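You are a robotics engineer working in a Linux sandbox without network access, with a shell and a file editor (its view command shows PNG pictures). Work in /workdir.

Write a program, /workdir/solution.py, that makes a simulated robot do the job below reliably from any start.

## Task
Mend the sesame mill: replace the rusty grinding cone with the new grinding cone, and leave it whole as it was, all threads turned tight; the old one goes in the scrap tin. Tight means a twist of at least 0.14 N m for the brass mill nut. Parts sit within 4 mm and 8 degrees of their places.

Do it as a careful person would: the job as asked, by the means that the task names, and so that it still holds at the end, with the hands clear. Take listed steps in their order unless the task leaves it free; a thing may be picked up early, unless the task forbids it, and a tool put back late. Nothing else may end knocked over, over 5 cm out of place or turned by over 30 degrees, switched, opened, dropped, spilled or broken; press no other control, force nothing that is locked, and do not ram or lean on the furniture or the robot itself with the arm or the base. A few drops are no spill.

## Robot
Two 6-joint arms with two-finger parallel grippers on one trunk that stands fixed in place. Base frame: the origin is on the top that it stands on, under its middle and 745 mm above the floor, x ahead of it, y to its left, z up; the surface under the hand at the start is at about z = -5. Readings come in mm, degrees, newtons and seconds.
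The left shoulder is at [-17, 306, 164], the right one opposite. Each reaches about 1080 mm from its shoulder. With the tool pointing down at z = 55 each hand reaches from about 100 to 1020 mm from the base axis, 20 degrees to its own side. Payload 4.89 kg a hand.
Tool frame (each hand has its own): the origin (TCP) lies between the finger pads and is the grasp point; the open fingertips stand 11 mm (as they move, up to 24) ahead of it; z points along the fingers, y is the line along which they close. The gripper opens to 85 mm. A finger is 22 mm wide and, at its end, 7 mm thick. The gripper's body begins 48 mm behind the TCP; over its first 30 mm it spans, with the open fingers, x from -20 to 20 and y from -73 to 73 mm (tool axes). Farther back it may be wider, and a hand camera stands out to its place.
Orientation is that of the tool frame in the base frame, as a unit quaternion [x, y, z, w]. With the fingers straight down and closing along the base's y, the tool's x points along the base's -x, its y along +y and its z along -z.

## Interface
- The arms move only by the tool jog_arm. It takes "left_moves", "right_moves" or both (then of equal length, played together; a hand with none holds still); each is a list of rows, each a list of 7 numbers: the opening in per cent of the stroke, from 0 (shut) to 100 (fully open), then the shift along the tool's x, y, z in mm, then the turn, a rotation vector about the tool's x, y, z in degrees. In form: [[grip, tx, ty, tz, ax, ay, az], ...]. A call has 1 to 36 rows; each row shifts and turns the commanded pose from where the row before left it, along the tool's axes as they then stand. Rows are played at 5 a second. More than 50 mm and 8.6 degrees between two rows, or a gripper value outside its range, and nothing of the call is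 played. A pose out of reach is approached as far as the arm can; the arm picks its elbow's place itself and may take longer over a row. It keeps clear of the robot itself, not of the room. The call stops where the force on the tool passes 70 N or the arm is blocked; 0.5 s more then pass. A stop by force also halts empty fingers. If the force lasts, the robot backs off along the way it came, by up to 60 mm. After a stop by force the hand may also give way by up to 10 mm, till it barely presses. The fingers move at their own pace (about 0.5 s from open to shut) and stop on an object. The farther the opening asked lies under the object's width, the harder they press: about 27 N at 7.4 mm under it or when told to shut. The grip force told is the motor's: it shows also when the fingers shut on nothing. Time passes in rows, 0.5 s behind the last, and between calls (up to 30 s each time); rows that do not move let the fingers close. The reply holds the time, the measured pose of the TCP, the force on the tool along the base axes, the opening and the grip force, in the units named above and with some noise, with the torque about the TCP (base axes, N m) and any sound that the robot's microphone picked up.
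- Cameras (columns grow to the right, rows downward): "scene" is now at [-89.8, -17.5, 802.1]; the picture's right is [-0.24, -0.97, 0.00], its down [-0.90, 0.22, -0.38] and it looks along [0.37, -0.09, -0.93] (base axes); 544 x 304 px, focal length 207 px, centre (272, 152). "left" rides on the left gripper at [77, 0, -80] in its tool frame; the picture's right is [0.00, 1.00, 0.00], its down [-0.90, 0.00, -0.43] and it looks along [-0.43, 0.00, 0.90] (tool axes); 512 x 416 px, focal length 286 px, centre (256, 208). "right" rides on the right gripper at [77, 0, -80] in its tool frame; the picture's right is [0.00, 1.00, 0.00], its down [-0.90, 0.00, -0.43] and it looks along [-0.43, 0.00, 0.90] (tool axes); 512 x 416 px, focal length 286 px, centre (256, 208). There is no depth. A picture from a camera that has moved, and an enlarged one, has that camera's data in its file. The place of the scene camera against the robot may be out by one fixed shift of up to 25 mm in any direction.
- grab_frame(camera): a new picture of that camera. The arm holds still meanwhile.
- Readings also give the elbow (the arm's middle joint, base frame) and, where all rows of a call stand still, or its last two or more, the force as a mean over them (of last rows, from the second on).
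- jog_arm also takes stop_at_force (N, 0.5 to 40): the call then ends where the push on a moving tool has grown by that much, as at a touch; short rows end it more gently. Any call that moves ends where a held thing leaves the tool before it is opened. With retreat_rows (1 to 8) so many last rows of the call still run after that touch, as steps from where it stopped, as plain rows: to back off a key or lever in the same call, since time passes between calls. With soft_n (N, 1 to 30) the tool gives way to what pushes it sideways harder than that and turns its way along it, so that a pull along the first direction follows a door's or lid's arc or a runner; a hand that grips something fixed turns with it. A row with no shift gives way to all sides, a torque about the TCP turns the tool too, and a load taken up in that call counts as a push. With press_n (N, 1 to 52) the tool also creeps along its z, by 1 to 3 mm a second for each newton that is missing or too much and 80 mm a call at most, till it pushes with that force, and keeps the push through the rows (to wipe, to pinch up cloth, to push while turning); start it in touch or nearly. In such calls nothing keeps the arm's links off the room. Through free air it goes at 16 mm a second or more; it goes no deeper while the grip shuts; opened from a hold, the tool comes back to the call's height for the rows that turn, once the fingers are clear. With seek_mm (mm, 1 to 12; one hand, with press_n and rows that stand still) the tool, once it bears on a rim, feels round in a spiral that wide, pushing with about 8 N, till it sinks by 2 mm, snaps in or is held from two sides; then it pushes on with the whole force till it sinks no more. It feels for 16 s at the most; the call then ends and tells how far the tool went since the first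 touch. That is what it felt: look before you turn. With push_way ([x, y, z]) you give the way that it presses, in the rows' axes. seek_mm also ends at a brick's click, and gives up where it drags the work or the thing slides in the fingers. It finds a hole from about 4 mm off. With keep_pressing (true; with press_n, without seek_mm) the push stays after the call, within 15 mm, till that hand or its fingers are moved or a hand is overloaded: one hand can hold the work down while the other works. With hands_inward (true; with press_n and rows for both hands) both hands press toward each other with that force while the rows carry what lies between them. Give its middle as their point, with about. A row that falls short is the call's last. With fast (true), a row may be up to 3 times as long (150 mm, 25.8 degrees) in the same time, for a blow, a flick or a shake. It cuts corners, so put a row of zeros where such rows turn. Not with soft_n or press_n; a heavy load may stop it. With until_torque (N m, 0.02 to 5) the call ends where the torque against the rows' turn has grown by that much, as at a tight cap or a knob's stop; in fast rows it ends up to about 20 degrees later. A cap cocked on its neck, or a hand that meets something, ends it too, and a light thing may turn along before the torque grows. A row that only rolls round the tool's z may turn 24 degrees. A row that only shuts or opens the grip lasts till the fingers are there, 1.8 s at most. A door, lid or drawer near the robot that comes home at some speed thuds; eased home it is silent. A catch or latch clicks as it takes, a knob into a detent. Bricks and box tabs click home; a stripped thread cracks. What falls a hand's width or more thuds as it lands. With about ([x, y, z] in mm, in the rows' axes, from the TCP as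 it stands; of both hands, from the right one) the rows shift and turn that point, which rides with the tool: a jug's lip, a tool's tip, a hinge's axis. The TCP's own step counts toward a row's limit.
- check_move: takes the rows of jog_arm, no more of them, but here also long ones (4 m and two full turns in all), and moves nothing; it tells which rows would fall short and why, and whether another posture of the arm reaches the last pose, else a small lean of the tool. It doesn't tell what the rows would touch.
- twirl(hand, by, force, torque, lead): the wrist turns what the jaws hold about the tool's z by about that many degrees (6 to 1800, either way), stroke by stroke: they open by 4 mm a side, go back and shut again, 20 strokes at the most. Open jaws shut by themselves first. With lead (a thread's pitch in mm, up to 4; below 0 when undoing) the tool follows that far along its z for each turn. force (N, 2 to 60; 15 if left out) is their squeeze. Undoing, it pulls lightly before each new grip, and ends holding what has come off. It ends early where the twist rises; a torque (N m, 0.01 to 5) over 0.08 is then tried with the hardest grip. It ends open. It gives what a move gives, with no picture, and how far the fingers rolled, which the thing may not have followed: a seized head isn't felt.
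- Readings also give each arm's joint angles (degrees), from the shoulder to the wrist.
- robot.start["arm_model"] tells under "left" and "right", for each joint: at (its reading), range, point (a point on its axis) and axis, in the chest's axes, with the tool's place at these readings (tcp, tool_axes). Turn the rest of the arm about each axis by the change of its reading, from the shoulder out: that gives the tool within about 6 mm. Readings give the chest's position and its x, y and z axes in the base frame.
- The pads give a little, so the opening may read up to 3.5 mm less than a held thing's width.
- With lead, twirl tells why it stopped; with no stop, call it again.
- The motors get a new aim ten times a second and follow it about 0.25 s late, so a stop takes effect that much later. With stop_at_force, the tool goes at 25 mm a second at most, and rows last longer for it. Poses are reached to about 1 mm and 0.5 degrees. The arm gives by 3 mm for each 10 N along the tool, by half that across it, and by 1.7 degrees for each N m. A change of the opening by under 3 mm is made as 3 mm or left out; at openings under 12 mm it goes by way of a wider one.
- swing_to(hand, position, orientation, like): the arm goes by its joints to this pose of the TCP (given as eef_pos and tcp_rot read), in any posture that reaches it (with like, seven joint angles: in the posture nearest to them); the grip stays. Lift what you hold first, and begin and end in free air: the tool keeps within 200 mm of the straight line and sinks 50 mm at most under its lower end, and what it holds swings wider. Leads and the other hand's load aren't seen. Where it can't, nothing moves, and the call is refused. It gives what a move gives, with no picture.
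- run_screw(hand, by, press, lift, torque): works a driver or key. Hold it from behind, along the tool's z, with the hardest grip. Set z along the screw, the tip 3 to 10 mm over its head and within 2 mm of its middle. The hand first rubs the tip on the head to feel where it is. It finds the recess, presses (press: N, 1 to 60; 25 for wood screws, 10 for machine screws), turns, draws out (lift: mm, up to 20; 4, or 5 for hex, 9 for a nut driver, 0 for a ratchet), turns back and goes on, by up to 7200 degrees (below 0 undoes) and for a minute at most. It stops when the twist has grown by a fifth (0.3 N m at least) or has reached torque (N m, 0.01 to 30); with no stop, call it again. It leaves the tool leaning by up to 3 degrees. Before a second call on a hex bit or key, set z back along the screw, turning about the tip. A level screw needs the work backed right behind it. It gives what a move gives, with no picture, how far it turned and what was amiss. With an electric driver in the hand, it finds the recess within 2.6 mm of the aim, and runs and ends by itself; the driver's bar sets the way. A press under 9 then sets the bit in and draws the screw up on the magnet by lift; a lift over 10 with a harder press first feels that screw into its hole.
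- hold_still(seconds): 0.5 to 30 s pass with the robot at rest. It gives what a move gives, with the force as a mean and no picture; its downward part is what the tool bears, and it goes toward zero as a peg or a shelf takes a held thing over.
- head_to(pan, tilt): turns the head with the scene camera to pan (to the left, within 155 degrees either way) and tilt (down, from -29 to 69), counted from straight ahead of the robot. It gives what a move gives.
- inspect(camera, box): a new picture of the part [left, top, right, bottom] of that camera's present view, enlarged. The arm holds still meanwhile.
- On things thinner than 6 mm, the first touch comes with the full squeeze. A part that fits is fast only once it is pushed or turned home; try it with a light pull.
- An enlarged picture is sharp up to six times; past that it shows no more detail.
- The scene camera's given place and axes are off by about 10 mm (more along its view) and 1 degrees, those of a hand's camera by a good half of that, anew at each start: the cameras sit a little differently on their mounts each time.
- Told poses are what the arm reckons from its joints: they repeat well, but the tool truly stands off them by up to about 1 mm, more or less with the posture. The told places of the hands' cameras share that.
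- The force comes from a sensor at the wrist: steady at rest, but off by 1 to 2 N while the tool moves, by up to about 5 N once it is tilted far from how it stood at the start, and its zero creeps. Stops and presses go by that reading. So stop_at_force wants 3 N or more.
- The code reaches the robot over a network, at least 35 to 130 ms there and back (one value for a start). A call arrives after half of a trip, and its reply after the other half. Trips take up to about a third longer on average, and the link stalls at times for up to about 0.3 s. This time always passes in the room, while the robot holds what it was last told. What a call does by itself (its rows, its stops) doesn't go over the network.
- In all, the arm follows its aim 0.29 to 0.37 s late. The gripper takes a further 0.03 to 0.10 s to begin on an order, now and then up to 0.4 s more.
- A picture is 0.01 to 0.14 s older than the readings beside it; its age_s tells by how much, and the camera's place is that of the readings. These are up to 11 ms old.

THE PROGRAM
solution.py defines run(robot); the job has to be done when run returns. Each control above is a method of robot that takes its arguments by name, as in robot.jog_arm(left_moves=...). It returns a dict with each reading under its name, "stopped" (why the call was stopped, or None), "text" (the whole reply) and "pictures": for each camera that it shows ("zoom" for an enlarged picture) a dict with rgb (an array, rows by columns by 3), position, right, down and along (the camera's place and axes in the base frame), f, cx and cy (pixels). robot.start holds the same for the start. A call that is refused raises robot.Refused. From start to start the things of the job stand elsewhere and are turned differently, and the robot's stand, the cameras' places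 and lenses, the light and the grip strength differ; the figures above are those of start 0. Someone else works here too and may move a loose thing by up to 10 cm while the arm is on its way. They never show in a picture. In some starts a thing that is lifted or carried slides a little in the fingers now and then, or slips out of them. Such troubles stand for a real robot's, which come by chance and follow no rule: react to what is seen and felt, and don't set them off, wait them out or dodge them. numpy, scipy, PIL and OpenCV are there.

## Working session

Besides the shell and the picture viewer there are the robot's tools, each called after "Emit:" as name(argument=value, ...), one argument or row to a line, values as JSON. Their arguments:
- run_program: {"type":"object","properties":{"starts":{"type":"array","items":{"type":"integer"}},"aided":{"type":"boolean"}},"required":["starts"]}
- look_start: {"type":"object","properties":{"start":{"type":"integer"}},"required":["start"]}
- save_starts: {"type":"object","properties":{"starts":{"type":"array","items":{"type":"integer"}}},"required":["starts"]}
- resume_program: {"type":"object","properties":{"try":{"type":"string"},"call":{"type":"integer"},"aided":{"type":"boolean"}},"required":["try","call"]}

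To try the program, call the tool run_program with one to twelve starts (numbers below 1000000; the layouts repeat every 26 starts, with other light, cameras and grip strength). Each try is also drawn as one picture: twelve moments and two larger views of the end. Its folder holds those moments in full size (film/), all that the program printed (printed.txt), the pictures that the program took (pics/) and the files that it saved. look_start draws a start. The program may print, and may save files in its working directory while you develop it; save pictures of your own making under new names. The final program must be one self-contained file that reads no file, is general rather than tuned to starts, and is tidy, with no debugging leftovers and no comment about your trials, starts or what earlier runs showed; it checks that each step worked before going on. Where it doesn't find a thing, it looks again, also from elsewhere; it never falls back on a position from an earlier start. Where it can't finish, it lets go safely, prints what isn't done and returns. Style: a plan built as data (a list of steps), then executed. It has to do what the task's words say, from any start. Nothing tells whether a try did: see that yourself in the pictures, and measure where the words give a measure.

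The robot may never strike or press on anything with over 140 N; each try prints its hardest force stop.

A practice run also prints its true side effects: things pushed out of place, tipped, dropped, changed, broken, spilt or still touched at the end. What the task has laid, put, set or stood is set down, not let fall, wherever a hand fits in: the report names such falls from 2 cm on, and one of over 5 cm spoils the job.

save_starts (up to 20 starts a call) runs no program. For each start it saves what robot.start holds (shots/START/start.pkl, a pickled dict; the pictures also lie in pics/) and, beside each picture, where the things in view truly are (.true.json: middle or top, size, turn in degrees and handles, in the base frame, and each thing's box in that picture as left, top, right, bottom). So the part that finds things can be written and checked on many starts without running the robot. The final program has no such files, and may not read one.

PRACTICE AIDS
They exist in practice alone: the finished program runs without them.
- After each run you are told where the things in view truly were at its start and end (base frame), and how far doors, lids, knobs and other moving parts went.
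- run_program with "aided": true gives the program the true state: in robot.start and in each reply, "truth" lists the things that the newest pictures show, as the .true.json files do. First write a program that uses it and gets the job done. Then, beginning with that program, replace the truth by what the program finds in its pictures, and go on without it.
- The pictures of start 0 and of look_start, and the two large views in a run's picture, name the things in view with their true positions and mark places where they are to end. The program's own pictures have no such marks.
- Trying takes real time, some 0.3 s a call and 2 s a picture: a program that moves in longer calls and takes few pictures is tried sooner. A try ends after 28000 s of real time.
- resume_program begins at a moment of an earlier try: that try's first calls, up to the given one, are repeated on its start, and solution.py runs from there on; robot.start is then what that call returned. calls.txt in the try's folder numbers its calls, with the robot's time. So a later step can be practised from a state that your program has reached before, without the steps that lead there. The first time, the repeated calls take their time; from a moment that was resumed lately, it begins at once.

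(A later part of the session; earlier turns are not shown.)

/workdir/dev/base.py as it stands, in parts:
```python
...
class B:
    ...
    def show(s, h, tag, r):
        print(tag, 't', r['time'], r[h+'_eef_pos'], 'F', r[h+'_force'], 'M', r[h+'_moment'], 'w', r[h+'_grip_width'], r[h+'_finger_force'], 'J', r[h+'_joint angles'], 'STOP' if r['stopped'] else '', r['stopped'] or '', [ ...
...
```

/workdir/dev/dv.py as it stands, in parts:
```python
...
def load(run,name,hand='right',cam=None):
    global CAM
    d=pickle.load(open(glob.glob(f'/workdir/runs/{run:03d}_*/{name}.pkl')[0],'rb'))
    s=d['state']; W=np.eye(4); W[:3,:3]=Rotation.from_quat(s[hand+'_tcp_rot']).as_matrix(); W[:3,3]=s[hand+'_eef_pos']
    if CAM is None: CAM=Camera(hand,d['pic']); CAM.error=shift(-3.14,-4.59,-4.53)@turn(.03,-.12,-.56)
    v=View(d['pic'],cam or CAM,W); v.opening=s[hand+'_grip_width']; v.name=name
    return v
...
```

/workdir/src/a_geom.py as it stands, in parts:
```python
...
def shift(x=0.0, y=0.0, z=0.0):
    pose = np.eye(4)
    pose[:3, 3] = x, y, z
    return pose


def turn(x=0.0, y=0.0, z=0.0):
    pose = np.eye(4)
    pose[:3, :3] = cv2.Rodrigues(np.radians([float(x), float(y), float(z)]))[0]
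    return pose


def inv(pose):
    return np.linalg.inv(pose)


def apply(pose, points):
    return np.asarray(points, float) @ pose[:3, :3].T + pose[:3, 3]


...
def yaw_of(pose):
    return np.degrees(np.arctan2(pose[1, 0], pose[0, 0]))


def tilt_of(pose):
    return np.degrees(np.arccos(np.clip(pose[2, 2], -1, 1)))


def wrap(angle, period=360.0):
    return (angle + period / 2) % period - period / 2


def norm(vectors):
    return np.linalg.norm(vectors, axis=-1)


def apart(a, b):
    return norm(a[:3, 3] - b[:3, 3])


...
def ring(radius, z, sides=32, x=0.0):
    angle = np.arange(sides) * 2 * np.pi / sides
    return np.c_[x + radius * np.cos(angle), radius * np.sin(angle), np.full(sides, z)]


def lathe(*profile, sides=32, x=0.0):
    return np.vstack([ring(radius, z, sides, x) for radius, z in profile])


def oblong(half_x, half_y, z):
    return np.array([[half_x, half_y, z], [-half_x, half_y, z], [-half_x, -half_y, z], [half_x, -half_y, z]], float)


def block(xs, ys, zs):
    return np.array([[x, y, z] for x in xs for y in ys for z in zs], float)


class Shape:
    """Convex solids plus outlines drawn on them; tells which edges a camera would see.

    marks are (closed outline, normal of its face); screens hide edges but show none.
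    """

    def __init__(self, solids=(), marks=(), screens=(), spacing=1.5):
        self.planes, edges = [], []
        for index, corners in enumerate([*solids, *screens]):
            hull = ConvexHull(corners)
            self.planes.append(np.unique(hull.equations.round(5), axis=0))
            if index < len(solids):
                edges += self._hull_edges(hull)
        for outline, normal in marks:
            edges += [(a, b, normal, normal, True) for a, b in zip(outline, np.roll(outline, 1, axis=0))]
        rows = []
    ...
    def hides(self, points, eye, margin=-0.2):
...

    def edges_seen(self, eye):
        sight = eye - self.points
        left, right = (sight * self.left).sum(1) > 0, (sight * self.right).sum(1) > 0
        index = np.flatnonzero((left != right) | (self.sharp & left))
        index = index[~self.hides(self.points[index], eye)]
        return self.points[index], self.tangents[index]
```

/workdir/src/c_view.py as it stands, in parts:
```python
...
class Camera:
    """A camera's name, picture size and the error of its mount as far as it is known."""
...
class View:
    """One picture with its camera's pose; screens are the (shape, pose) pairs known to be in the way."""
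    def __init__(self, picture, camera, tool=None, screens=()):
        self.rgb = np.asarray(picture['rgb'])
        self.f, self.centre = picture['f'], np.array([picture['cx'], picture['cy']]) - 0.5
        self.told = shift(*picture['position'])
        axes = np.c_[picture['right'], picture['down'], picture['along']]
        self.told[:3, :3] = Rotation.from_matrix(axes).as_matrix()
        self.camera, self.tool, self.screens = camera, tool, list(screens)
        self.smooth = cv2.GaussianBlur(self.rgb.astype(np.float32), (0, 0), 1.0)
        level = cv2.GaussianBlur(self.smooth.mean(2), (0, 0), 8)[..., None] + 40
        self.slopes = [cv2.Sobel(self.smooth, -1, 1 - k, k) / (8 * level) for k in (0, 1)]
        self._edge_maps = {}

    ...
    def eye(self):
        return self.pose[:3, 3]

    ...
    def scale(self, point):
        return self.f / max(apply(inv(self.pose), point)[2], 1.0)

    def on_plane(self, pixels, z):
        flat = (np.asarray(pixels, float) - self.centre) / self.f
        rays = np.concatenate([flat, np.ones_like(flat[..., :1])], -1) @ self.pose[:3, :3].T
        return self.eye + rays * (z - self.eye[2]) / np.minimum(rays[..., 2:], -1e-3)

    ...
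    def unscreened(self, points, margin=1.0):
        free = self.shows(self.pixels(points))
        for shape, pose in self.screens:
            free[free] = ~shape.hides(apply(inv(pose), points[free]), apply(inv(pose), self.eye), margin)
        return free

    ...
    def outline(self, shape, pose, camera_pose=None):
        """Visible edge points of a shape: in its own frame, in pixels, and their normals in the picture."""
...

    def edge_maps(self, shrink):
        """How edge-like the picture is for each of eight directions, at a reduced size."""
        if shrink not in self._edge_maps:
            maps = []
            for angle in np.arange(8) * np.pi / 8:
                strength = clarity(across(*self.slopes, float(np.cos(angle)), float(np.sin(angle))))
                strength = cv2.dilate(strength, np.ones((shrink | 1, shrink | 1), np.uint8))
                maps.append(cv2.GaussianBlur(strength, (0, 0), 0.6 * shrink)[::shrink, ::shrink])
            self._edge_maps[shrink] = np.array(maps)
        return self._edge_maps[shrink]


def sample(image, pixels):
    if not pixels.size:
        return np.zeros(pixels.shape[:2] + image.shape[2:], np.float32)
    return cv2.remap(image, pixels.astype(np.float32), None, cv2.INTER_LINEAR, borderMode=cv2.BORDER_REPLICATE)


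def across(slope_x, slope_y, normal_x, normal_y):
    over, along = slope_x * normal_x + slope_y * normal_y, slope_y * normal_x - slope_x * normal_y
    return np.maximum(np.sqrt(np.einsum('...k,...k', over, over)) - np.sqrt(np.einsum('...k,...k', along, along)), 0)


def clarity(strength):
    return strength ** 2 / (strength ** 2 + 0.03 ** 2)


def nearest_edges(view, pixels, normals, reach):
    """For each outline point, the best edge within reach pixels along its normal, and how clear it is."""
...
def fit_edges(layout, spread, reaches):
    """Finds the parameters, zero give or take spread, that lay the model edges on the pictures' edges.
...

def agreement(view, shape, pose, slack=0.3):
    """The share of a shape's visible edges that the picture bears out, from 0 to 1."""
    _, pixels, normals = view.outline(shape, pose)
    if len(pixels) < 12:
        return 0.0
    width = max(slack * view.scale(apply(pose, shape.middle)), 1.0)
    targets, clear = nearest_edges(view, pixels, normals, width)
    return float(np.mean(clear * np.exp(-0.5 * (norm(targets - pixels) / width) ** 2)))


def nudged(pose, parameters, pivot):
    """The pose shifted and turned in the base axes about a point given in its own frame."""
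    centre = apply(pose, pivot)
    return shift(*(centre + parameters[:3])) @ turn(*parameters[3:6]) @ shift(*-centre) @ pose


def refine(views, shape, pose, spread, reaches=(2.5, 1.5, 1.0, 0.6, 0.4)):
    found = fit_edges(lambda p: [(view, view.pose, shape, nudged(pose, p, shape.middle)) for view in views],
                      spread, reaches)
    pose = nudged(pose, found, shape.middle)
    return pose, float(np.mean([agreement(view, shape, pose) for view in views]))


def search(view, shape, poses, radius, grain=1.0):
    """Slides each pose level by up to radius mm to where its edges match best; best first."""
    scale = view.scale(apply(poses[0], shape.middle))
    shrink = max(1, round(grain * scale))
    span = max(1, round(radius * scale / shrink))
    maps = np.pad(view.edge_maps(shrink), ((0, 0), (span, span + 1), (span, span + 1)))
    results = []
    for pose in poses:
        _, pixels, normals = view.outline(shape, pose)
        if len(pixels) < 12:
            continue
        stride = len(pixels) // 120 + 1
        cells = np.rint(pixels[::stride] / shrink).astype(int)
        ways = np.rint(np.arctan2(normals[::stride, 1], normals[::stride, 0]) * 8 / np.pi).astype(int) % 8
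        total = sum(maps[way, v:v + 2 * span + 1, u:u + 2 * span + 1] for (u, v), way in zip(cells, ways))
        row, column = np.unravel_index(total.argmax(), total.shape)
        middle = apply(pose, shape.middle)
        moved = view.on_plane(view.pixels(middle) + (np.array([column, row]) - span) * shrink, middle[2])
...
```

View /tmp/m.png

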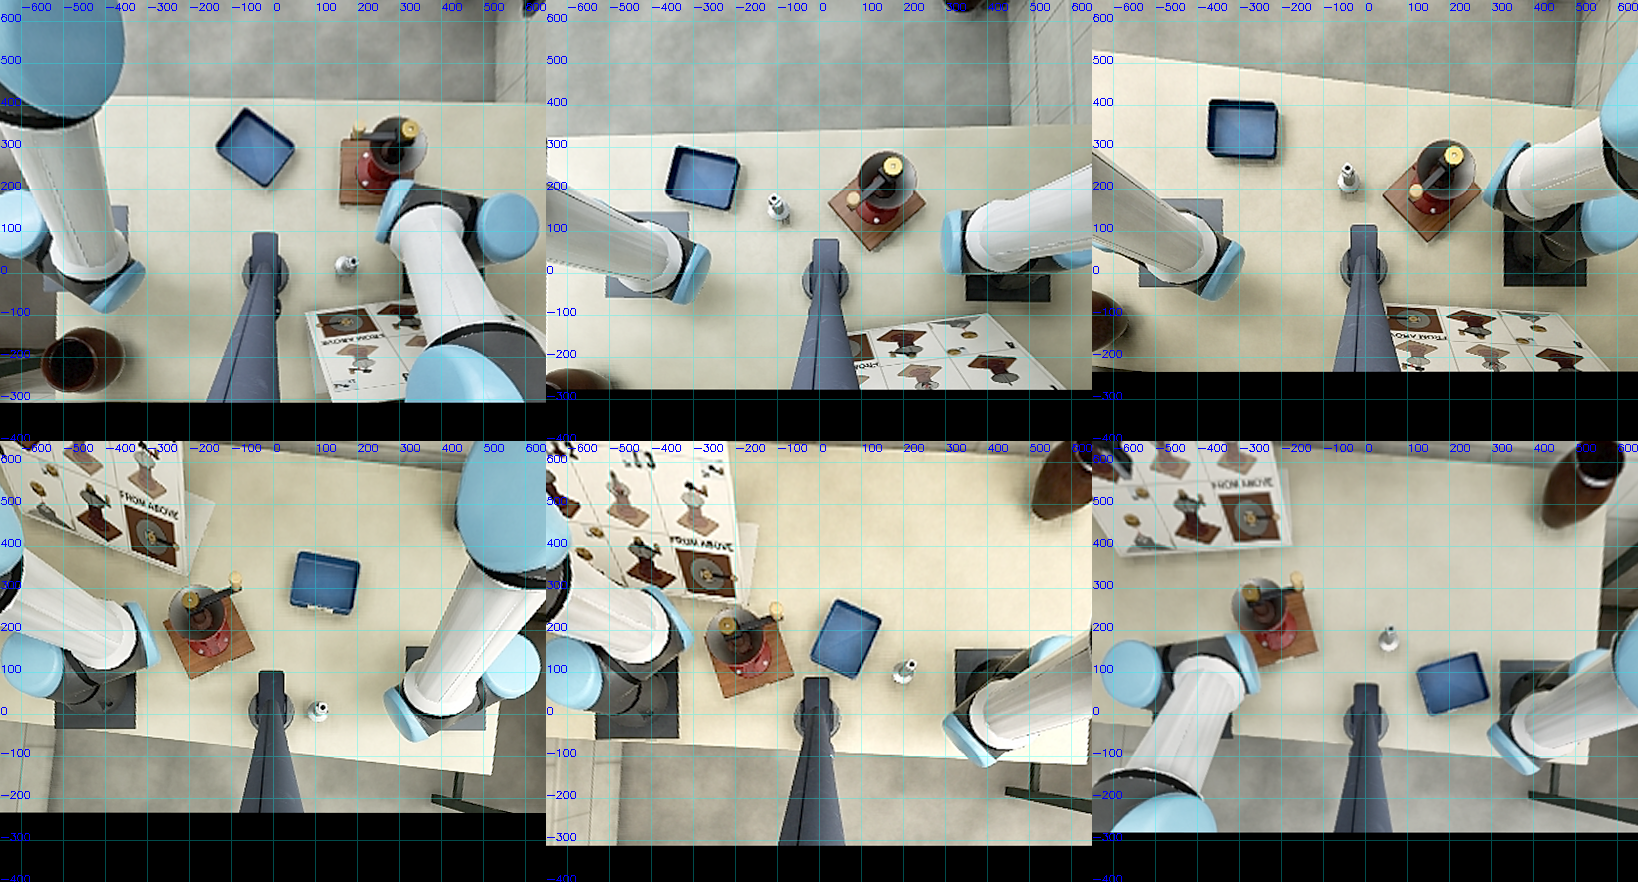

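```bash
cd /workdir && python3 - <<'E'
import re
s=open('src/a_geom.py').read()
s=s.replace('''    marks are (closed outline, normal of its face); screens hide edges but show none.
    """

    def __init__(self, solids=(), marks=(), screens=(), spacing=1.5):
        self.planes, edges = [], []''','''    marks are (closed outline, normal of its face); screens hide edges but show none;
    paint maps a colour's name to surface points of that colour.
    """

    def __init__(self, solids=(), marks=(), screens=(), paint=None, spacing=1.5):
        self.paint, self.planes, edges = paint or {}, [], []''')
s=s.replace('''    def edges_seen(self, eye):''','''    def distance(self, points):
        return np.min([(points @ planes[:, :3].T + planes[:, 3]).max(-1) for planes in self.planes], axis=0)

    def edges_seen(self, eye):''')
s=s.replace('''def oblong(half_x, half_y, z):
    return np.array([[half_x, half_y, z], [-half_x, half_y, z], [-half_x, -half_y, z], [half_x, -half_y, z]], float)
''','''def oblong(half_x, half_y, z):
    return np.array([[half_x, half_y, z], [-half_x, half_y, z], [-half_x, -half_y, z], [half_x, -half_y, z]], float)


def rounded(half_x, half_y, radius, *heights):
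    return np.vstack([corner + ring(radius, 0, 12) for z in heights
                      for corner in oblong(half_x - radius, half_y - radius, z)])
''')
open('src/a_geom.py','w').write(s)
s=open('src/c_view.py').read()
s=s.replace("self._edge_maps = {}","self._maps = {}")
a=s.index("    def edge_maps(self"); b=s.index("def sample(")
s=s[:a]+'''    def maps(self, shrink):
        """At a reduced size: how edge-like the picture is in eight directions, and how like each named colour."""
        if shrink not in self._maps:
            maps = {name: likeness[::shrink, ::shrink] for name, likeness in self.hues.items()}
            for way in range(8):
                angle = way * np.pi / 8
                strength = clarity(across(*self.slopes, float(np.cos(angle)), float(np.sin(angle))))
                strength = cv2.dilate(strength, np.ones((shrink | 1, shrink | 1), np.uint8))
                maps[way] = cv2.GaussianBlur(strength, (0, 0), 0.6 * shrink)[::shrink, ::shrink]
            self._maps[shrink] = maps
        return self._maps[shrink]

    def painted(self, shape, pose):
        """The pixels at which each of a shape's colours should show."""
        spots = {}
        for name, points in shape.paint.items():
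            points = apply(pose, points[~shape.hides(points, apply(inv(pose), self.eye), -0.6)])
            points = points[self.unscreened(points)]
            if len(points):
                spots[name] = self.pixels(points)
        return spots


def ramp(values, zero, one):
    return np.clip((values - zero) / (one - zero), 0, 1)


def name_colours(rgb):
    red, green, blue = np.moveaxis(np.log(rgb + 8), -1, 0)
    warm, yellow, light = red - green, green - blue, rgb.max(-1)
    pale = (abs(warm) < 0.1) & (light > 110) & (yellow > 0.03) & (yellow < 0.35)
    beige = float(np.percentile(yellow[pale], 70)) if pale.sum() > 500 else 0.15
    neutral = ramp(abs(warm), 0.22, 0.12)
    return {
        'table': neutral * ramp(abs(yellow - beige), 0.16, 0.09) * ramp(light, 70, 100),
        'steel': neutral * ramp(beige - yellow, 0.02, 0.08) * ramp(yellow, -0.25, -0.15) * ramp(light, 50, 90),
        'black': ramp(abs(warm), 0.4, 0.25) * ramp(light, 150, 90) * ramp(yellow, -0.35, -0.22),
        'brass': ramp(yellow - beige, 0.03, 0.3) * ramp(warm - 0.6 * yellow, 0.15, 0.0),
        'brown': ramp(warm, 0.12, 0.3) * ramp(warm - 0.5 * yellow, -0.05, 0.1),
        'blue': ramp(yellow, -0.16, -0.26) * ramp(warm, -0.15, -0.3),
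    }


'''+s[b:]
s=s.replace("        self._maps = {}","        self.hues = name_colours(self.smooth)\n        self._maps = {}")
a=s.index("def agreement(")
s=s[:a]+'''def agreement(view, shape, pose, slack=0.3):
    """How well the picture bears out a shape's visible edges and colours, from 0 to 1."""
    _, pixels, normals = view.outline(shape, pose)
    if len(pixels) < max(12, 0.1 * shape.sharp.sum()):
        return 0.0
    width = max(slack * view.scale(apply(pose, shape.middle)), 1.0)
    targets, clear = nearest_edges(view, pixels, normals, width)
    edges = np.mean(clear * np.exp(-0.5 * (norm(targets - pixels) / width) ** 2))
    colours = [sample(view.hues[name], spots[None]).mean() for name, spots in view.painted(shape, pose).items()]
    return float(edges * (0.4 + 0.6 * ramp(np.mean(colours or [1]), 0.05, 0.4)))


def nudged(pose, parameters, pivot, axes):
    """The pose shifted along and turned about the given axes, through a point in its own frame."""
    frame = shift(*apply(pose, pivot))
    frame[:3, :3] = axes[:3, :3]
    return frame @ shift(*parameters[:3]) @ turn(*parameters[3:6]) @ inv(frame) @ pose


def refine(view, shape, pose, spread, axes=np.eye(4), reaches=(2.0, 1.3, 0.8, 0.5, 0.4)):
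    found = fit_edges(lambda p: [(view, view.pose, shape, nudged(pose, p, shape.middle, axes))], spread, reaches)
    pose = nudged(pose, found, shape.middle, axes)
    return pose, agreement(view, shape, pose)


def search(view, shape, poses, radius, grain=1.0):
    """Slides each pose level by up to radius mm to where its edges and colours match best; best first."""
    shrink = max(1, round(grain * view.scale(apply(poses[0], shape.middle))))
    spans = [int(np.clip(radius * view.scale(apply(pose, shape.middle)) / shrink, 1, 150)) for pose in poses]
    rim = max(spans)
    maps = {key: np.pad(layer, rim + 1) for key, layer in view.maps(shrink).items()}

    def slide(keys, pixels, span):
        cells = np.rint(pixels / shrink).astype(int) + rim + 1
        return sum(maps[key][v - span:v + span + 1, u - span:u + span + 1] for key, (u, v) in zip(keys, cells)) / len(cells)

    results = []
    for pose, span in zip(poses, spans):
        _, pixels, normals = view.outline(shape, pose)
        if len(pixels) < max(12, 0.1 * shape.sharp.sum()):
            continue
        stride = len(pixels) // 120 + 1
        ways = np.rint(np.arctan2(normals[::stride, 1], normals[::stride, 0]) * 8 / np.pi).astype(int) % 8
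        score = slide(ways, pixels[::stride], span) * min(1, len(pixels) / (0.3 * shape.sharp.sum()))
        colours = [slide([name] * len(spots), spots, span) for name, spots in view.painted(shape, pose).items()]
        if shape.paint:
            score *= 0.25 + 0.75 * np.mean(colours or [0.3], axis=0)
        row, column = np.unravel_index(score.argmax(), score.shape)
        middle = apply(pose, shape.middle)
        moved = view.on_plane(view.pixels(middle) + (np.array([column, row]) - span) * shrink, middle[2])
        results.append((shift(*(moved - middle)) @ pose, float(score.max())))
    return sorted(results, key=lambda result: -result[1])


def match(view, shape, poses, radius, spread, axes=np.eye(4), tries=3):
    """The best fitting pose near any of the given ones, with its agreement."""
    grain = float(np.clip(radius / 25, 0.8, 3.0))
    reaches = (2.0 * grain, 1.3 * grain, 0.8 * grain, 0.6, 0.4)
    fits = [refine(view, shape, pose, spread, axes, reaches)
            for pose, _ in search(view, shape, poses, radius, grain)[:tries]]
    return max(fits, key=lambda fit: fit[1], default=(poses[0], 0.0))


def sightings(view, kind, table, most=5):
    """Likely poses of a kind of thing anywhere on the table in a wide picture; best first."""
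    size = np.ptp(kind.shape.corners, axis=0)
    colour, points = next(iter(kind.shape.paint.items()))
    width = size.min() * view.scale(view.on_plane(np.array(view.rgb.shape[1::-1]) / 2, table))
    blob = (cv2.GaussianBlur(view.hues[colour], (0, 0), max(1.0, 0.3 * width))
            - cv2.GaussianBlur(view.hues[colour], (0, 0), max(3.0, width * size.max() / size.min() / 2)))
    rows, columns = np.nonzero((blob == ndimage.maximum_filter(blob, int(width) | 5)) & (blob > 0.04))
    order = np.argsort(-blob[rows, columns])
    spots = view.on_plane(np.c_[columns, rows][order], table + points[:, 2].min())
    spots = spots[view.unscreened(spots, -10) & (abs(spots[:, 0] - 250) < 500) & (abs(spots[:, 1]) < 800)]
    found = [result for spot in spots[:3 * most]
             for result in search(view, kind.shape, kind.resting(spot, table), 0.6 * size.max(), 3.0)[:1]]
    distinct = []
    for pose, score in sorted(found, key=lambda result: -result[1]):
        if score > 0.1 and all(apart(pose, other) > 0.5 * size.max() for other in distinct):
            distinct.append(pose)
    return distinct[:most]

'''
open('src/c_view.py','w').write(s)
E
cat > src/b_models.py <<'E'
from a_geom import *

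# ---------------------------------------------------------------- the things of the job
# Each has its origin under its axis, z up as it sits in the mill; the crank points along x.

SPINDLE_TOP = 198.6
TIN_FLOOR = 4.0


class Kind:
    """How a thing looks, the room it takes, and the ways it can rest: (tipping, period of its look in yaw)."""

    def __init__(self, shape, bulk, rests):
        self.shape, self.bulk, self.rests = shape, Shape(screens=bulk), rests

    def laid(self, attitude, spot, level):
        """The pose in which it rests on that level with its middle over the spot."""
        middle = apply(attitude, self.shape.middle)
        lowest = apply(attitude, self.shape.corners)[:, 2].min()
        return shift(spot[0] - middle[0], spot[1] - middle[1], level - lowest) @ attitude

    def resting(self, spot, level, step=15):
        return [self.laid(turn(z=yaw) @ tipping, spot, level)
                for tipping, period in self.rests for yaw in np.arange(0, period, step)]


def cone_kind(colour):
    shape = Shape([lathe((15.2, 0), (24.1, 30), (13, 34)), lathe((13, 34), (13, 85)),
                   block((-8.75, 8.75), (-8.75, 8.75), (85, 100))],
                  marks=[(ring(5.9, 100), (0, 0, 1)), (ring(5.9, 0), (0, 0, -1))],
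                  paint={colour: np.vstack([ring(18.5, 32, 12), ring(13, 50, 6), ring(13, 72, 6), oblong(7, 7, 100)])})
    return Kind(shape, [lathe((16, 0), (25, 30), (13, 35), sides=12), lathe((13.5, 34), (13.5, 100), sides=12)],
                [(np.eye(4), 90), (turn(y=101.5), 360)])


MILL = Kind(
    Shape([block((-84.7, 84.7), (-74.6, 74.6), (0, 17.3)), lathe((51.7, 17.3), (51.7, 24.4)),
           lathe((32.6, 113.5), (57.2, 139.8), sides=96)],
          screens=[lathe((32.6, 75), (32.6, 113.5), sides=12), lathe((26, 24), (26, 75), sides=8),
                   lathe((18, 139), (23, 201), sides=8)],
          paint={'brown': np.vstack([oblong(75, 65, 17.5), oblong(75, 25, 17.5), oblong(30, 65, 17.5)])}, spacing=4),
    [block((-85, 85), (-75, 75), (0, 18)), lathe((55, 18), (59, 140), sides=12), lathe((6, 140), (6, 199), sides=8)],
    [(np.eye(4), 180)])
SPINDLE = Shape([lathe((4, 186), (4, 196.5), (2.9, SPINDLE_TOP), sides=24)], spacing=0.5)
TIN = Kind(
    Shape([rounded(74.6, 59.6, 10, 0, 30)], paint={'blue': np.vstack([oblong(55, 40, 30), oblong(20, 15, 30)])},
          spacing=4),
    [block((-75, 75), (y, y + 4), (0, 30)) for y in (-60, 56)] + [block((x, x + 4), (-60, 60), (0, 30)) for x in (-75, 71)],
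    [(np.eye(4), 180)])
NUT = Kind(
    Shape([lathe((15.05, 5), (15.05, 16), sides=48)], marks=[(ring(4.35, 16, 24), (0, 0, 1))],
          screens=[lathe((8, 0), (8, 5), sides=12)], paint={'brass': np.vstack([ring(10, 16, 8), ring(15, 10, 8)])}),
    [lathe((15.5, 0), (15.5, 16), sides=12)],
    [(np.eye(4), 1), (turn(y=90), 360)])
CRANK = Kind(
    Shape([block((-15.9, 15.9), (-15.9, 15.9), (0, 14.8)), block((15.9, 98), (-6.8, 6.8), (0.5, 5.9)),
           lathe((7, 5.9), (11.3, 30), (11.7, 40), (10, 44), sides=16, x=88)],
          marks=[(oblong(9.35, 9.35, 14.8), (0, 0, 1)), (oblong(9.35, 9.35, 0), (0, 0, -1))],
          paint={'brass': np.vstack([ring(6, 44, 4, 88), ring(11.3, 30, 6, 88)]),
                 'black': np.vstack([oblong(12.5, 12.5, 14.8), oblong(12.5, 12.5, 0), block((30, 45, 60), (0,), (0.5, 5.9))])}),
    [block((-16, 16), (-16, 16), (0, 15)), block((16, 98), (-7, 7), (0, 6)), lathe((12, 6), (12, 44), sides=8, x=88)],
    [(np.eye(4), 360)])
NEW_CONE, RUSTY_CONE = cone_kind('steel'), cone_kind('brown')

E
cat > /tmp/t.py <<'E'
import sys, json, os, time; sys.path.insert(0,'/workdir/dev')
from dv import *
for s in sorted(int(x) for x in os.listdir('shots')):
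    if s==26: continue
    st=pickle.load(open(f'shots/{s}/start.pkl','rb')); p=st['pictures']['scene']; v=View(p,Camera('scene',p))
    T={t['name']:t for t in json.load(open(f'shots/{s}/pics/000_scene.true.json'))['things']}
    out=[]; t0=time.time(); bad=False
    for nm,k in (('sesame mill',MILL),('scrap tin',TIN),('new grinding cone',NEW_CONE)):
        c=np.array(T[nm].get('centre',T[nm].get('top'))); S=sightings(v,k,-5)
        e=[norm((apply(q,k.shape.middle)-c)[:2]) for q in S]; i=int(np.argmin(e)) if e else -1
        bad|= i!=0 or e[0]>35
        out.append(f'{i}/{len(S)} {e[i]:.0f}mm {wrap(yaw_of(S[i])-T[nm]["yaw"],k.rests[0][1]):.0f}d tilt{tilt_of(S[i]):.0f}' if e else 'NONE')
    if bad or s%26==17 or s==0: print(s,' | '.join(out),f'{time.time()-t0:.1f}s')
E
time python3 /tmp/t.py
```

```text
0 0/3 20mm 1d tilt0 | 0/5 17mm 7d tilt0 | 1/5 141mm 25d tilt102 0.9s
1 0/4 17mm 2d tilt0 | 0/1 22mm 3d tilt0 | 3/5 333mm 10d tilt102 0.7s
2 0/4 19mm 5d tilt0 | 0/5 5mm -1d tilt0 | 3/5 190mm 31d tilt102 0.8s
3 0/3 28mm 4d tilt0 | 0/5 22mm -3d tilt0 | 2/5 32mm -12d tilt0 0.7s
4 0/5 7mm -1d tilt0 | 0/5 11mm -2d tilt0 | 1/5 295mm 18d tilt102 0.8s
5 0/4 14mm -3d tilt0 | 0/4 9mm -3d tilt0 | 0/5 293mm -19d tilt102 0.7s
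6 0/4 5mm -2d tilt0 | 0/5 7mm -7d tilt0 | 1/5 348mm -42d tilt102 0.7s
7 0/4 4mm -5d tilt0 | 0/1 3mm 4d tilt0 | 3/5 306mm -40d tilt102 0.7s
8 0/5 9mm -3d tilt0 | 0/5 4mm 5d tilt0 | 4/5 324mm 15d tilt102 0.8s
9 0/5 13mm 2d tilt0 | 0/1 11mm -7d tilt0 | 2/5 354mm -37d tilt102 0.7s
10 0/4 22mm -5d tilt0 | 0/2 21mm 6d tilt0 | 4/5 421mm -30d tilt102 0.7s
11 0/5 3mm -5d tilt0 | 0/1 3mm 3d tilt0 | 4/5 385mm 38d tilt102 0.7s
13 0/4 6mm 7d tilt0 | 0/5 4mm 6d tilt0 | 1/5 184mm 38d tilt102 0.8s
14 0/4 23mm 7d tilt0 | 0/3 16mm 5d tilt0 | 3/5 354mm 21d tilt102 0.7s
15 0/5 23mm -1d tilt0 | 0/3 24mm -2d tilt0 | 0/5 386mm 27d tilt102 0.7s
16 0/4 17mm 1d tilt0 | 0/2 27mm 3d tilt0 | 1/5 19mm 22d tilt0 0.7s
17 0/5 3mm -4d tilt0 | 0/1 4mm 2d tilt0 | 0/5 302mm -38d tilt102 0.7s
18 0/4 21mm -3d tilt0 | 0/5 19mm 4d tilt0 | 0/5 264mm 33d tilt102 0.8s
19 0/5 3mm 2d tilt0 | 0/3 17mm 8d tilt0 | 2/5 339mm -21d tilt102 0.8s
20 0/4 25mm -2d tilt0 | 0/1 25mm 1d tilt0 | 1/5 349mm -20d tilt102 0.7s
21 0/5 14mm 1d tilt0 | 0/1 15mm -7d tilt0 | 1/5 294mm -16d tilt102 0.7s
22 0/4 15mm -3d tilt0 | 0/1 8mm -5d tilt0 | 1/5 202mm 15d tilt102 0.7s
23 0/5 23mm 6d tilt0 | 0/5 25mm -2d tilt0 | 1/5 331mm -28d tilt102 0.8s
24 0/4 17mm -6d tilt0 | 0/1 8mm 5d tilt0 | 3/5 336mm 11d tilt102 0.7s
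25 0/5 8mm 4d tilt0 | 0/1 11mm -4d tilt0 | 3/5 319mm 17d tilt102 0.7s
29 0/3 9mm 4d tilt0 | 0/5 7mm -3d tilt0 | 4/5 19mm 3d tilt0 0.8s
33 0/5 22mm -5d tilt0 | 0/2 11mm 4d tilt0 | 3/5 290mm -10d tilt102 0.7s
39 0/4 5mm -8d tilt0 | 0/1 2mm 6d tilt0 | 0/5 188mm -37d tilt102 0.7s
40 0/5 7mm -8d tilt0 | 0/2 9mm 5d tilt0 | 1/5 333mm 21d tilt102 0.7s
41 0/4 15mm -1d tilt0 | 0/5 20mm -2d tilt0 | 4/5 16mm 12d tilt0 0.8s
42 0/5 8mm 1d tilt0 | 0/1 16mm 3d tilt0 | 3/5 268mm 37d tilt102 0.7s
43 0/5 20mm -4d tilt0 | 0/2 26mm 2d tilt0 | 0/5 373mm -18d tilt102 0.8s
46 0/2 32mm -2d tilt0 | 0/1 35mm 1d tilt0 | 1/5 345mm 25d tilt0 0.7s
48 0/2 35mm -3d tilt0 | 0/1 39mm -5d tilt0 | 1/5 173mm -0d tilt102 0.7s
52 0/3 8mm 1d tilt0 | 0/5 12mm 7d tilt0 | 2/5 281mm -5d tilt102 0.8s
64 0/5 13mm 4d tilt0 | 0/5 22mm -5d tilt0 | 2/5 17mm 12d tilt0 0.8s
69 0/5 28mm 0d tilt0 | 0/5 25mm 2d tilt0 | 2/5 225mm -40d tilt102 0.8s
95 0/5 10mm -1d tilt0 | 0/1 15mm 2d tilt0 | 0/5 13mm -8d tilt0 0.8s
121 0/5 25mm -8d tilt0 | 0/5 15mm 2d tilt0 | 2/5 331mm 15d tilt102 0.8s
147 0/5 12mm -9d tilt0 | 0/5 14mm 2d tilt0 | 2/5 344mm -13d tilt102 0.8s
173 0/5 5mm -4d tilt0 | 0/5 5mm 2d tilt0 | 0/5 4mm 1d tilt0 0.8s
real	0m33.323s
user	0m33.259s
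sys	0m0.179s
```

```bash
cd /workdir && ls -la . src dev runs | head -100 && cat src/a_geom.py src/b_models.py
```

```text
.:
total 40
drwxr-xr-x  8 agent agent 4096 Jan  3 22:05 .
drwxr-xr-x 22 root  root  4096 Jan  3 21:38 ..
drwxr-xr-x  2 agent agent 4096 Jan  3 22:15 dev
drwxr-xr-x  2 agent agent 4096 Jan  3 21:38 pics
drwxr-xr-x 22 agent agent 4096 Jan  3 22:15 runs
drwxr-xr-x 46 agent agent 4096 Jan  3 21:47 shots
-rw-r--r--  1 agent agent 5155 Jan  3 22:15 solution.py
drwxr-xr-x  2 agent agent 4096 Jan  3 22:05 src
drwxr-xr-x  3 agent agent 4096 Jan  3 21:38 start0

dev:
total 52
drwxr-xr-x 2 agent agent 4096 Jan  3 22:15 .
drwxr-xr-x 8 agent agent 4096 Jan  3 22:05 ..
-rw-r--r-- 1 agent agent 3561 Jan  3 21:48 base.py
-rw-r--r-- 1 agent agent 4174 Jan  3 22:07 dv.py
-rw-r--r-- 1 agent agent 1624 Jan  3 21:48 e1.py
-rw-r--r-- 1 agent agent 1199 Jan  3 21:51 e2.py
-rw-r--r-- 1 agent agent 2649 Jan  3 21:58 e3.py
-rw-r--r-- 1 agent agent 2727 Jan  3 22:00 e4.py
-rw-r--r-- 1 agent agent 1167 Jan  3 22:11 e5.py
-rw-r--r-- 1 agent agent  248 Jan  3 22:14 e6.py
-rw-r--r-- 1 agent agent 1594 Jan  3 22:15 e7.py
-rw-r--r-- 1 agent agent 1360 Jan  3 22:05 tri.py

runs:
total 88
drwxr-xr-x 22 agent agent 4096 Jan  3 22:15 .
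drwxr-xr-x  8 agent agent 4096 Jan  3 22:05 ..
drwxr-xr-x  3 agent agent 4096 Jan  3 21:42 002_start0
drwxr-xr-x  4 agent agent 4096 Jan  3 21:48 005_start2
drwxr-xr-x  4 agent agent 4096 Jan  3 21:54 006_start2
drwxr-xr-x  4 agent agent 4096 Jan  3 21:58 007_start2
drwxr-xr-x  4 agent agent 4096 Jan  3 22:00 008_start2
drwxr-xr-x  4 agent agent 4096 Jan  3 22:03 009_start2
drwxr-xr-x  4 agent agent 4096 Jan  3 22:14 010_start2
drwxr-xr-x  4 agent agent 4096 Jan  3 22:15 011_start0
drwxr-xr-x  4 agent agent 4096 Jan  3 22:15 011_start1
drwxr-xr-x  4 agent agent 4096 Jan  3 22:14 011_start12
drwxr-xr-x  4 agent agent 4096 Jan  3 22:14 011_start121
drwxr-xr-x  4 agent agent 4096 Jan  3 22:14 011_start14
drwxr-xr-x  4 agent agent 4096 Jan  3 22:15 011_start15
drwxr-xr-x  4 agent agent 4096 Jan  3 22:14 011_start16
drwxr-xr-x  4 agent agent 4096 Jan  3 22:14 011_start17
drwxr-xr-x  4 agent agent 4096 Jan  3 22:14 011_start22
drwxr-xr-x  4 agent agent 4096 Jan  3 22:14 011_start3
drwxr-xr-x  4 agent agent 4096 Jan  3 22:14 011_start5
drwxr-xr-x  4 agent agent 4096 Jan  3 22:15 011_start7
drwxr-xr-x  4 agent agent 4096 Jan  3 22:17 012_start2

src:
total 36
drwxr-xr-x 2 agent agent  4096 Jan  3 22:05 .
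drwxr-xr-x 8 agent agent  4096 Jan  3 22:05 ..
-rw-r--r-- 1 agent agent  4756 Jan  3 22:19 a_geom.py
-rw-r--r-- 1 agent agent  3566 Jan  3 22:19 b_models.py
-rw-r--r-- 1 agent agent 13392 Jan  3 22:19 c_view.py
import cv2
import numpy as np
from scipy import ndimage
from scipy.spatial import ConvexHull
from scipy.spatial.transform import Rotation


# ---------------------------------------------------------------- poses (4 x 4, mm, degrees)

def shift(x=0.0, y=0.0, z=0.0):
    pose = np.eye(4)
    pose[:3, 3] = x, y, z
    return pose


def turn(x=0.0, y=0.0, z=0.0):
    pose = np.eye(4)
    pose[:3, :3] = cv2.Rodrigues(np.radians([float(x), float(y), float(z)]))[0]
    return pose


def inv(pose):
    return np.linalg.inv(pose)


def apply(pose, points):
    return np.asarray(points, float) @ pose[:3, :3].T + pose[:3, 3]


def rotvec(pose):
    return Rotation.from_matrix(pose[:3, :3]).as_rotvec(degrees=True)


def yaw_of(pose):
    return np.degrees(np.arctan2(pose[1, 0], pose[0, 0]))


def tilt_of(pose):
    return np.degrees(np.arccos(np.clip(pose[2, 2], -1, 1)))


def wrap(angle, period=360.0):
    return (angle + period / 2) % period - period / 2


def norm(vectors):
    return np.linalg.norm(vectors, axis=-1)


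def apart(a, b):
    return norm(a[:3, 3] - b[:3, 3])


# ---------------------------------------------------------------- shapes

def ring(radius, z, sides=32, x=0.0):
    angle = np.arange(sides) * 2 * np.pi / sides
    return np.c_[x + radius * np.cos(angle), radius * np.sin(angle), np.full(sides, z)]


def lathe(*profile, sides=32, x=0.0):
    return np.vstack([ring(radius, z, sides, x) for radius, z in profile])


def oblong(half_x, half_y, z):
    return np.array([[half_x, half_y, z], [-half_x, half_y, z], [-half_x, -half_y, z], [half_x, -half_y, z]], float)


def rounded(half_x, half_y, radius, *heights):
    return np.vstack([corner + ring(radius, 0, 12) for z in heights
                      for corner in oblong(half_x - radius, half_y - radius, z)])


def block(xs, ys, zs):
    return np.array([[x, y, z] for x in xs for y in ys for z in zs], float)


class Shape:
    """Convex solids plus outlines drawn on them; tells which edges a camera would see.

    marks are (closed outline, normal of its face); screens hide edges but show none;
    paint maps a colour's name to surface points of that colour.
    """

    def __init__(self, solids=(), marks=(), screens=(), paint=None, spacing=1.5):
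        self.paint, self.planes, edges = paint or {}, [], []
        for index, corners in enumerate([*solids, *screens]):
            hull = ConvexHull(corners)
            self.planes.append(np.unique(hull.equations.round(5), axis=0))
            if index < len(solids):
                edges += self._hull_edges(hull)
        for outline, normal in marks:
            edges += [(a, b, normal, normal, True) for a, b in zip(outline, np.roll(outline, 1, axis=0))]
        rows = []
        for a, b, left, right, sharp in edges:
            count = max(1, round(norm(b - a) / spacing))
            rows += [[*(a + (b - a) * (k + 0.5) / count), *(b - a) / norm(b - a), *left, *right, sharp]
                     for k in range(count)]
        rows = np.reshape(rows, (-1, 13))
        self.points, self.tangents, self.left, self.right = np.split(rows[:, :12], 4, axis=1)
        self.sharp = rows[:, 12] > 0
        self.corners = np.vstack([*solids, *screens])
        self.middle = (self.corners.min(0) + self.corners.max(0)) / 2

    @staticmethod
    def _hull_edges(hull):
        edges = []
        for face, neighbours in enumerate(hull.neighbors):
            for k, other in enumerate(neighbours):
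                left, right = hull.equations[face, :3], hull.equations[other, :3]
                if other > face and left @ right < 0.9999:
                    a, b = hull.points[np.delete(hull.simplices[face], k)]
                    edges.append((a, b, left, right, left @ right < 0.7))
        return edges

    def hides(self, points, eye, margin=-0.2):
        hidden = np.zeros(len(points), bool)
        for planes in self.planes:
            near = points @ planes[:, :3].T + planes[:, 3] - margin
            far = planes[:, :3] @ eye + planes[:, 3] - margin
            cut = near / (near - far + 1e-12)
            enter = np.where(near > 0, np.where(far > 0, 2.0, cut), 0.0).max(1)
            leave = np.where((near <= 0) & (far > 0), cut, 1.0).min(1)
            hidden |= enter < leave
        return hidden

    def distance(self, points):
        return np.min([(points @ planes[:, :3].T + planes[:, 3]).max(-1) for planes in self.planes], axis=0)

    def edges_seen(self, eye):
        sight = eye - self.points
        left, right = (sight * self.left).sum(1) > 0, (sight * self.right).sum(1) > 0
        index = np.flatnonzero((left != right) | (self.sharp & left))
        index = index[~self.hides(self.points[index], eye)]
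        return self.points[index], self.tangents[index]

from a_geom import *

# ---------------------------------------------------------------- the things of the job
# Each has its origin under its axis, z up as it sits in the mill; the crank points along x.

SPINDLE_TOP = 198.6
TIN_FLOOR = 4.0


class Kind:
    """How a thing looks, the room it takes, and the ways it can rest: (tipping, period of its look in yaw)."""

    def __init__(self, shape, bulk, rests):
        self.shape, self.bulk, self.rests = shape, Shape(screens=bulk), rests

    def laid(self, attitude, spot, level):
        """The pose in which it rests on that level with its middle over the spot."""
        middle = apply(attitude, self.shape.middle)
        lowest = apply(attitude, self.shape.corners)[:, 2].min()
        return shift(spot[0] - middle[0], spot[1] - middle[1], level - lowest) @ attitude

    def resting(self, spot, level, step=15):
        return [self.laid(turn(z=yaw) @ tipping, spot, level)
                for tipping, period in self.rests for yaw in np.arange(0, period, step)]


def cone_kind(colour):
    shape = Shape([lathe((15.2, 0), (24.1, 30), (13, 34)), lathe((13, 34), (13, 85)),
                   block((-8.75, 8.75), (-8.75, 8.75), (85, 100))],
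                  marks=[(ring(5.9, 100), (0, 0, 1)), (ring(5.9, 0), (0, 0, -1))],
                  paint={colour: np.vstack([ring(18.5, 32, 12), ring(13, 50, 6), ring(13, 72, 6), oblong(7, 7, 100)])})
    return Kind(shape, [lathe((16, 0), (25, 30), (13, 35), sides=12), lathe((13.5, 34), (13.5, 100), sides=12)],
                [(np.eye(4), 90), (turn(y=101.5), 360)])


MILL = Kind(
    Shape([block((-84.7, 84.7), (-74.6, 74.6), (0, 17.3)), lathe((51.7, 17.3), (51.7, 24.4)),
           lathe((32.6, 113.5), (57.2, 139.8), sides=96)],
          screens=[lathe((32.6, 75), (32.6, 113.5), sides=12), lathe((26, 24), (26, 75), sides=8),
                   lathe((18, 139), (23, 201), sides=8)],
          paint={'brown': np.vstack([oblong(75, 65, 17.5), oblong(75, 25, 17.5), oblong(30, 65, 17.5)])}, spacing=4),
    [block((-85, 85), (-75, 75), (0, 18)), lathe((55, 18), (59, 140), sides=12), lathe((6, 140), (6, 199), sides=8)],
    [(np.eye(4), 180)])
SPINDLE = Shape([lathe((4, 186), (4, 196.5), (2.9, SPINDLE_TOP), sides=24)], spacing=0.5)
TIN = Kind(
    Shape([rounded(74.6, 59.6, 10, 0, 30)], paint={'blue': np.vstack([oblong(55, 40, 30), oblong(20, 15, 30)])},
          spacing=4),
    [block((-75, 75), (y, y + 4), (0, 30)) for y in (-60, 56)] + [block((x, x + 4), (-60, 60), (0, 30)) for x in (-75, 71)],
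    [(np.eye(4), 180)])
NUT = Kind(
    Shape([lathe((15.05, 5), (15.05, 16), sides=48)], marks=[(ring(4.35, 16, 24), (0, 0, 1))],
          screens=[lathe((8, 0), (8, 5), sides=12)], paint={'brass': np.vstack([ring(10, 16, 8), ring(15, 10, 8)])}),
    [lathe((15.5, 0), (15.5, 16), sides=12)],
    [(np.eye(4), 1), (turn(y=90), 360)])
CRANK = Kind(
    Shape([block((-15.9, 15.9), (-15.9, 15.9), (0, 14.8)), block((15.9, 98), (-6.8, 6.8), (0.5, 5.9)),
           lathe((7, 5.9), (11.3, 30), (11.7, 40), (10, 44), sides=16, x=88)],
          marks=[(oblong(9.35, 9.35, 14.8), (0, 0, 1)), (oblong(9.35, 9.35, 0), (0, 0, -1))],
          paint={'brass': np.vstack([ring(6, 44, 4, 88), ring(11.3, 30, 6, 88)]),
                 'black': np.vstack([oblong(12.5, 12.5, 14.8), oblong(12.5, 12.5, 0), block((30, 45, 60), (0,), (0.5, 5.9))])}),
    [block((-16, 16), (-16, 16), (0, 15)), block((16, 98), (-7, 7), (0, 6)), lathe((12, 6), (12, 44), sides=8, x=88)],
    [(np.eye(4), 360)])
NEW_CONE, RUSTY_CONE = cone_kind('steel'), cone_kind('brown')
```

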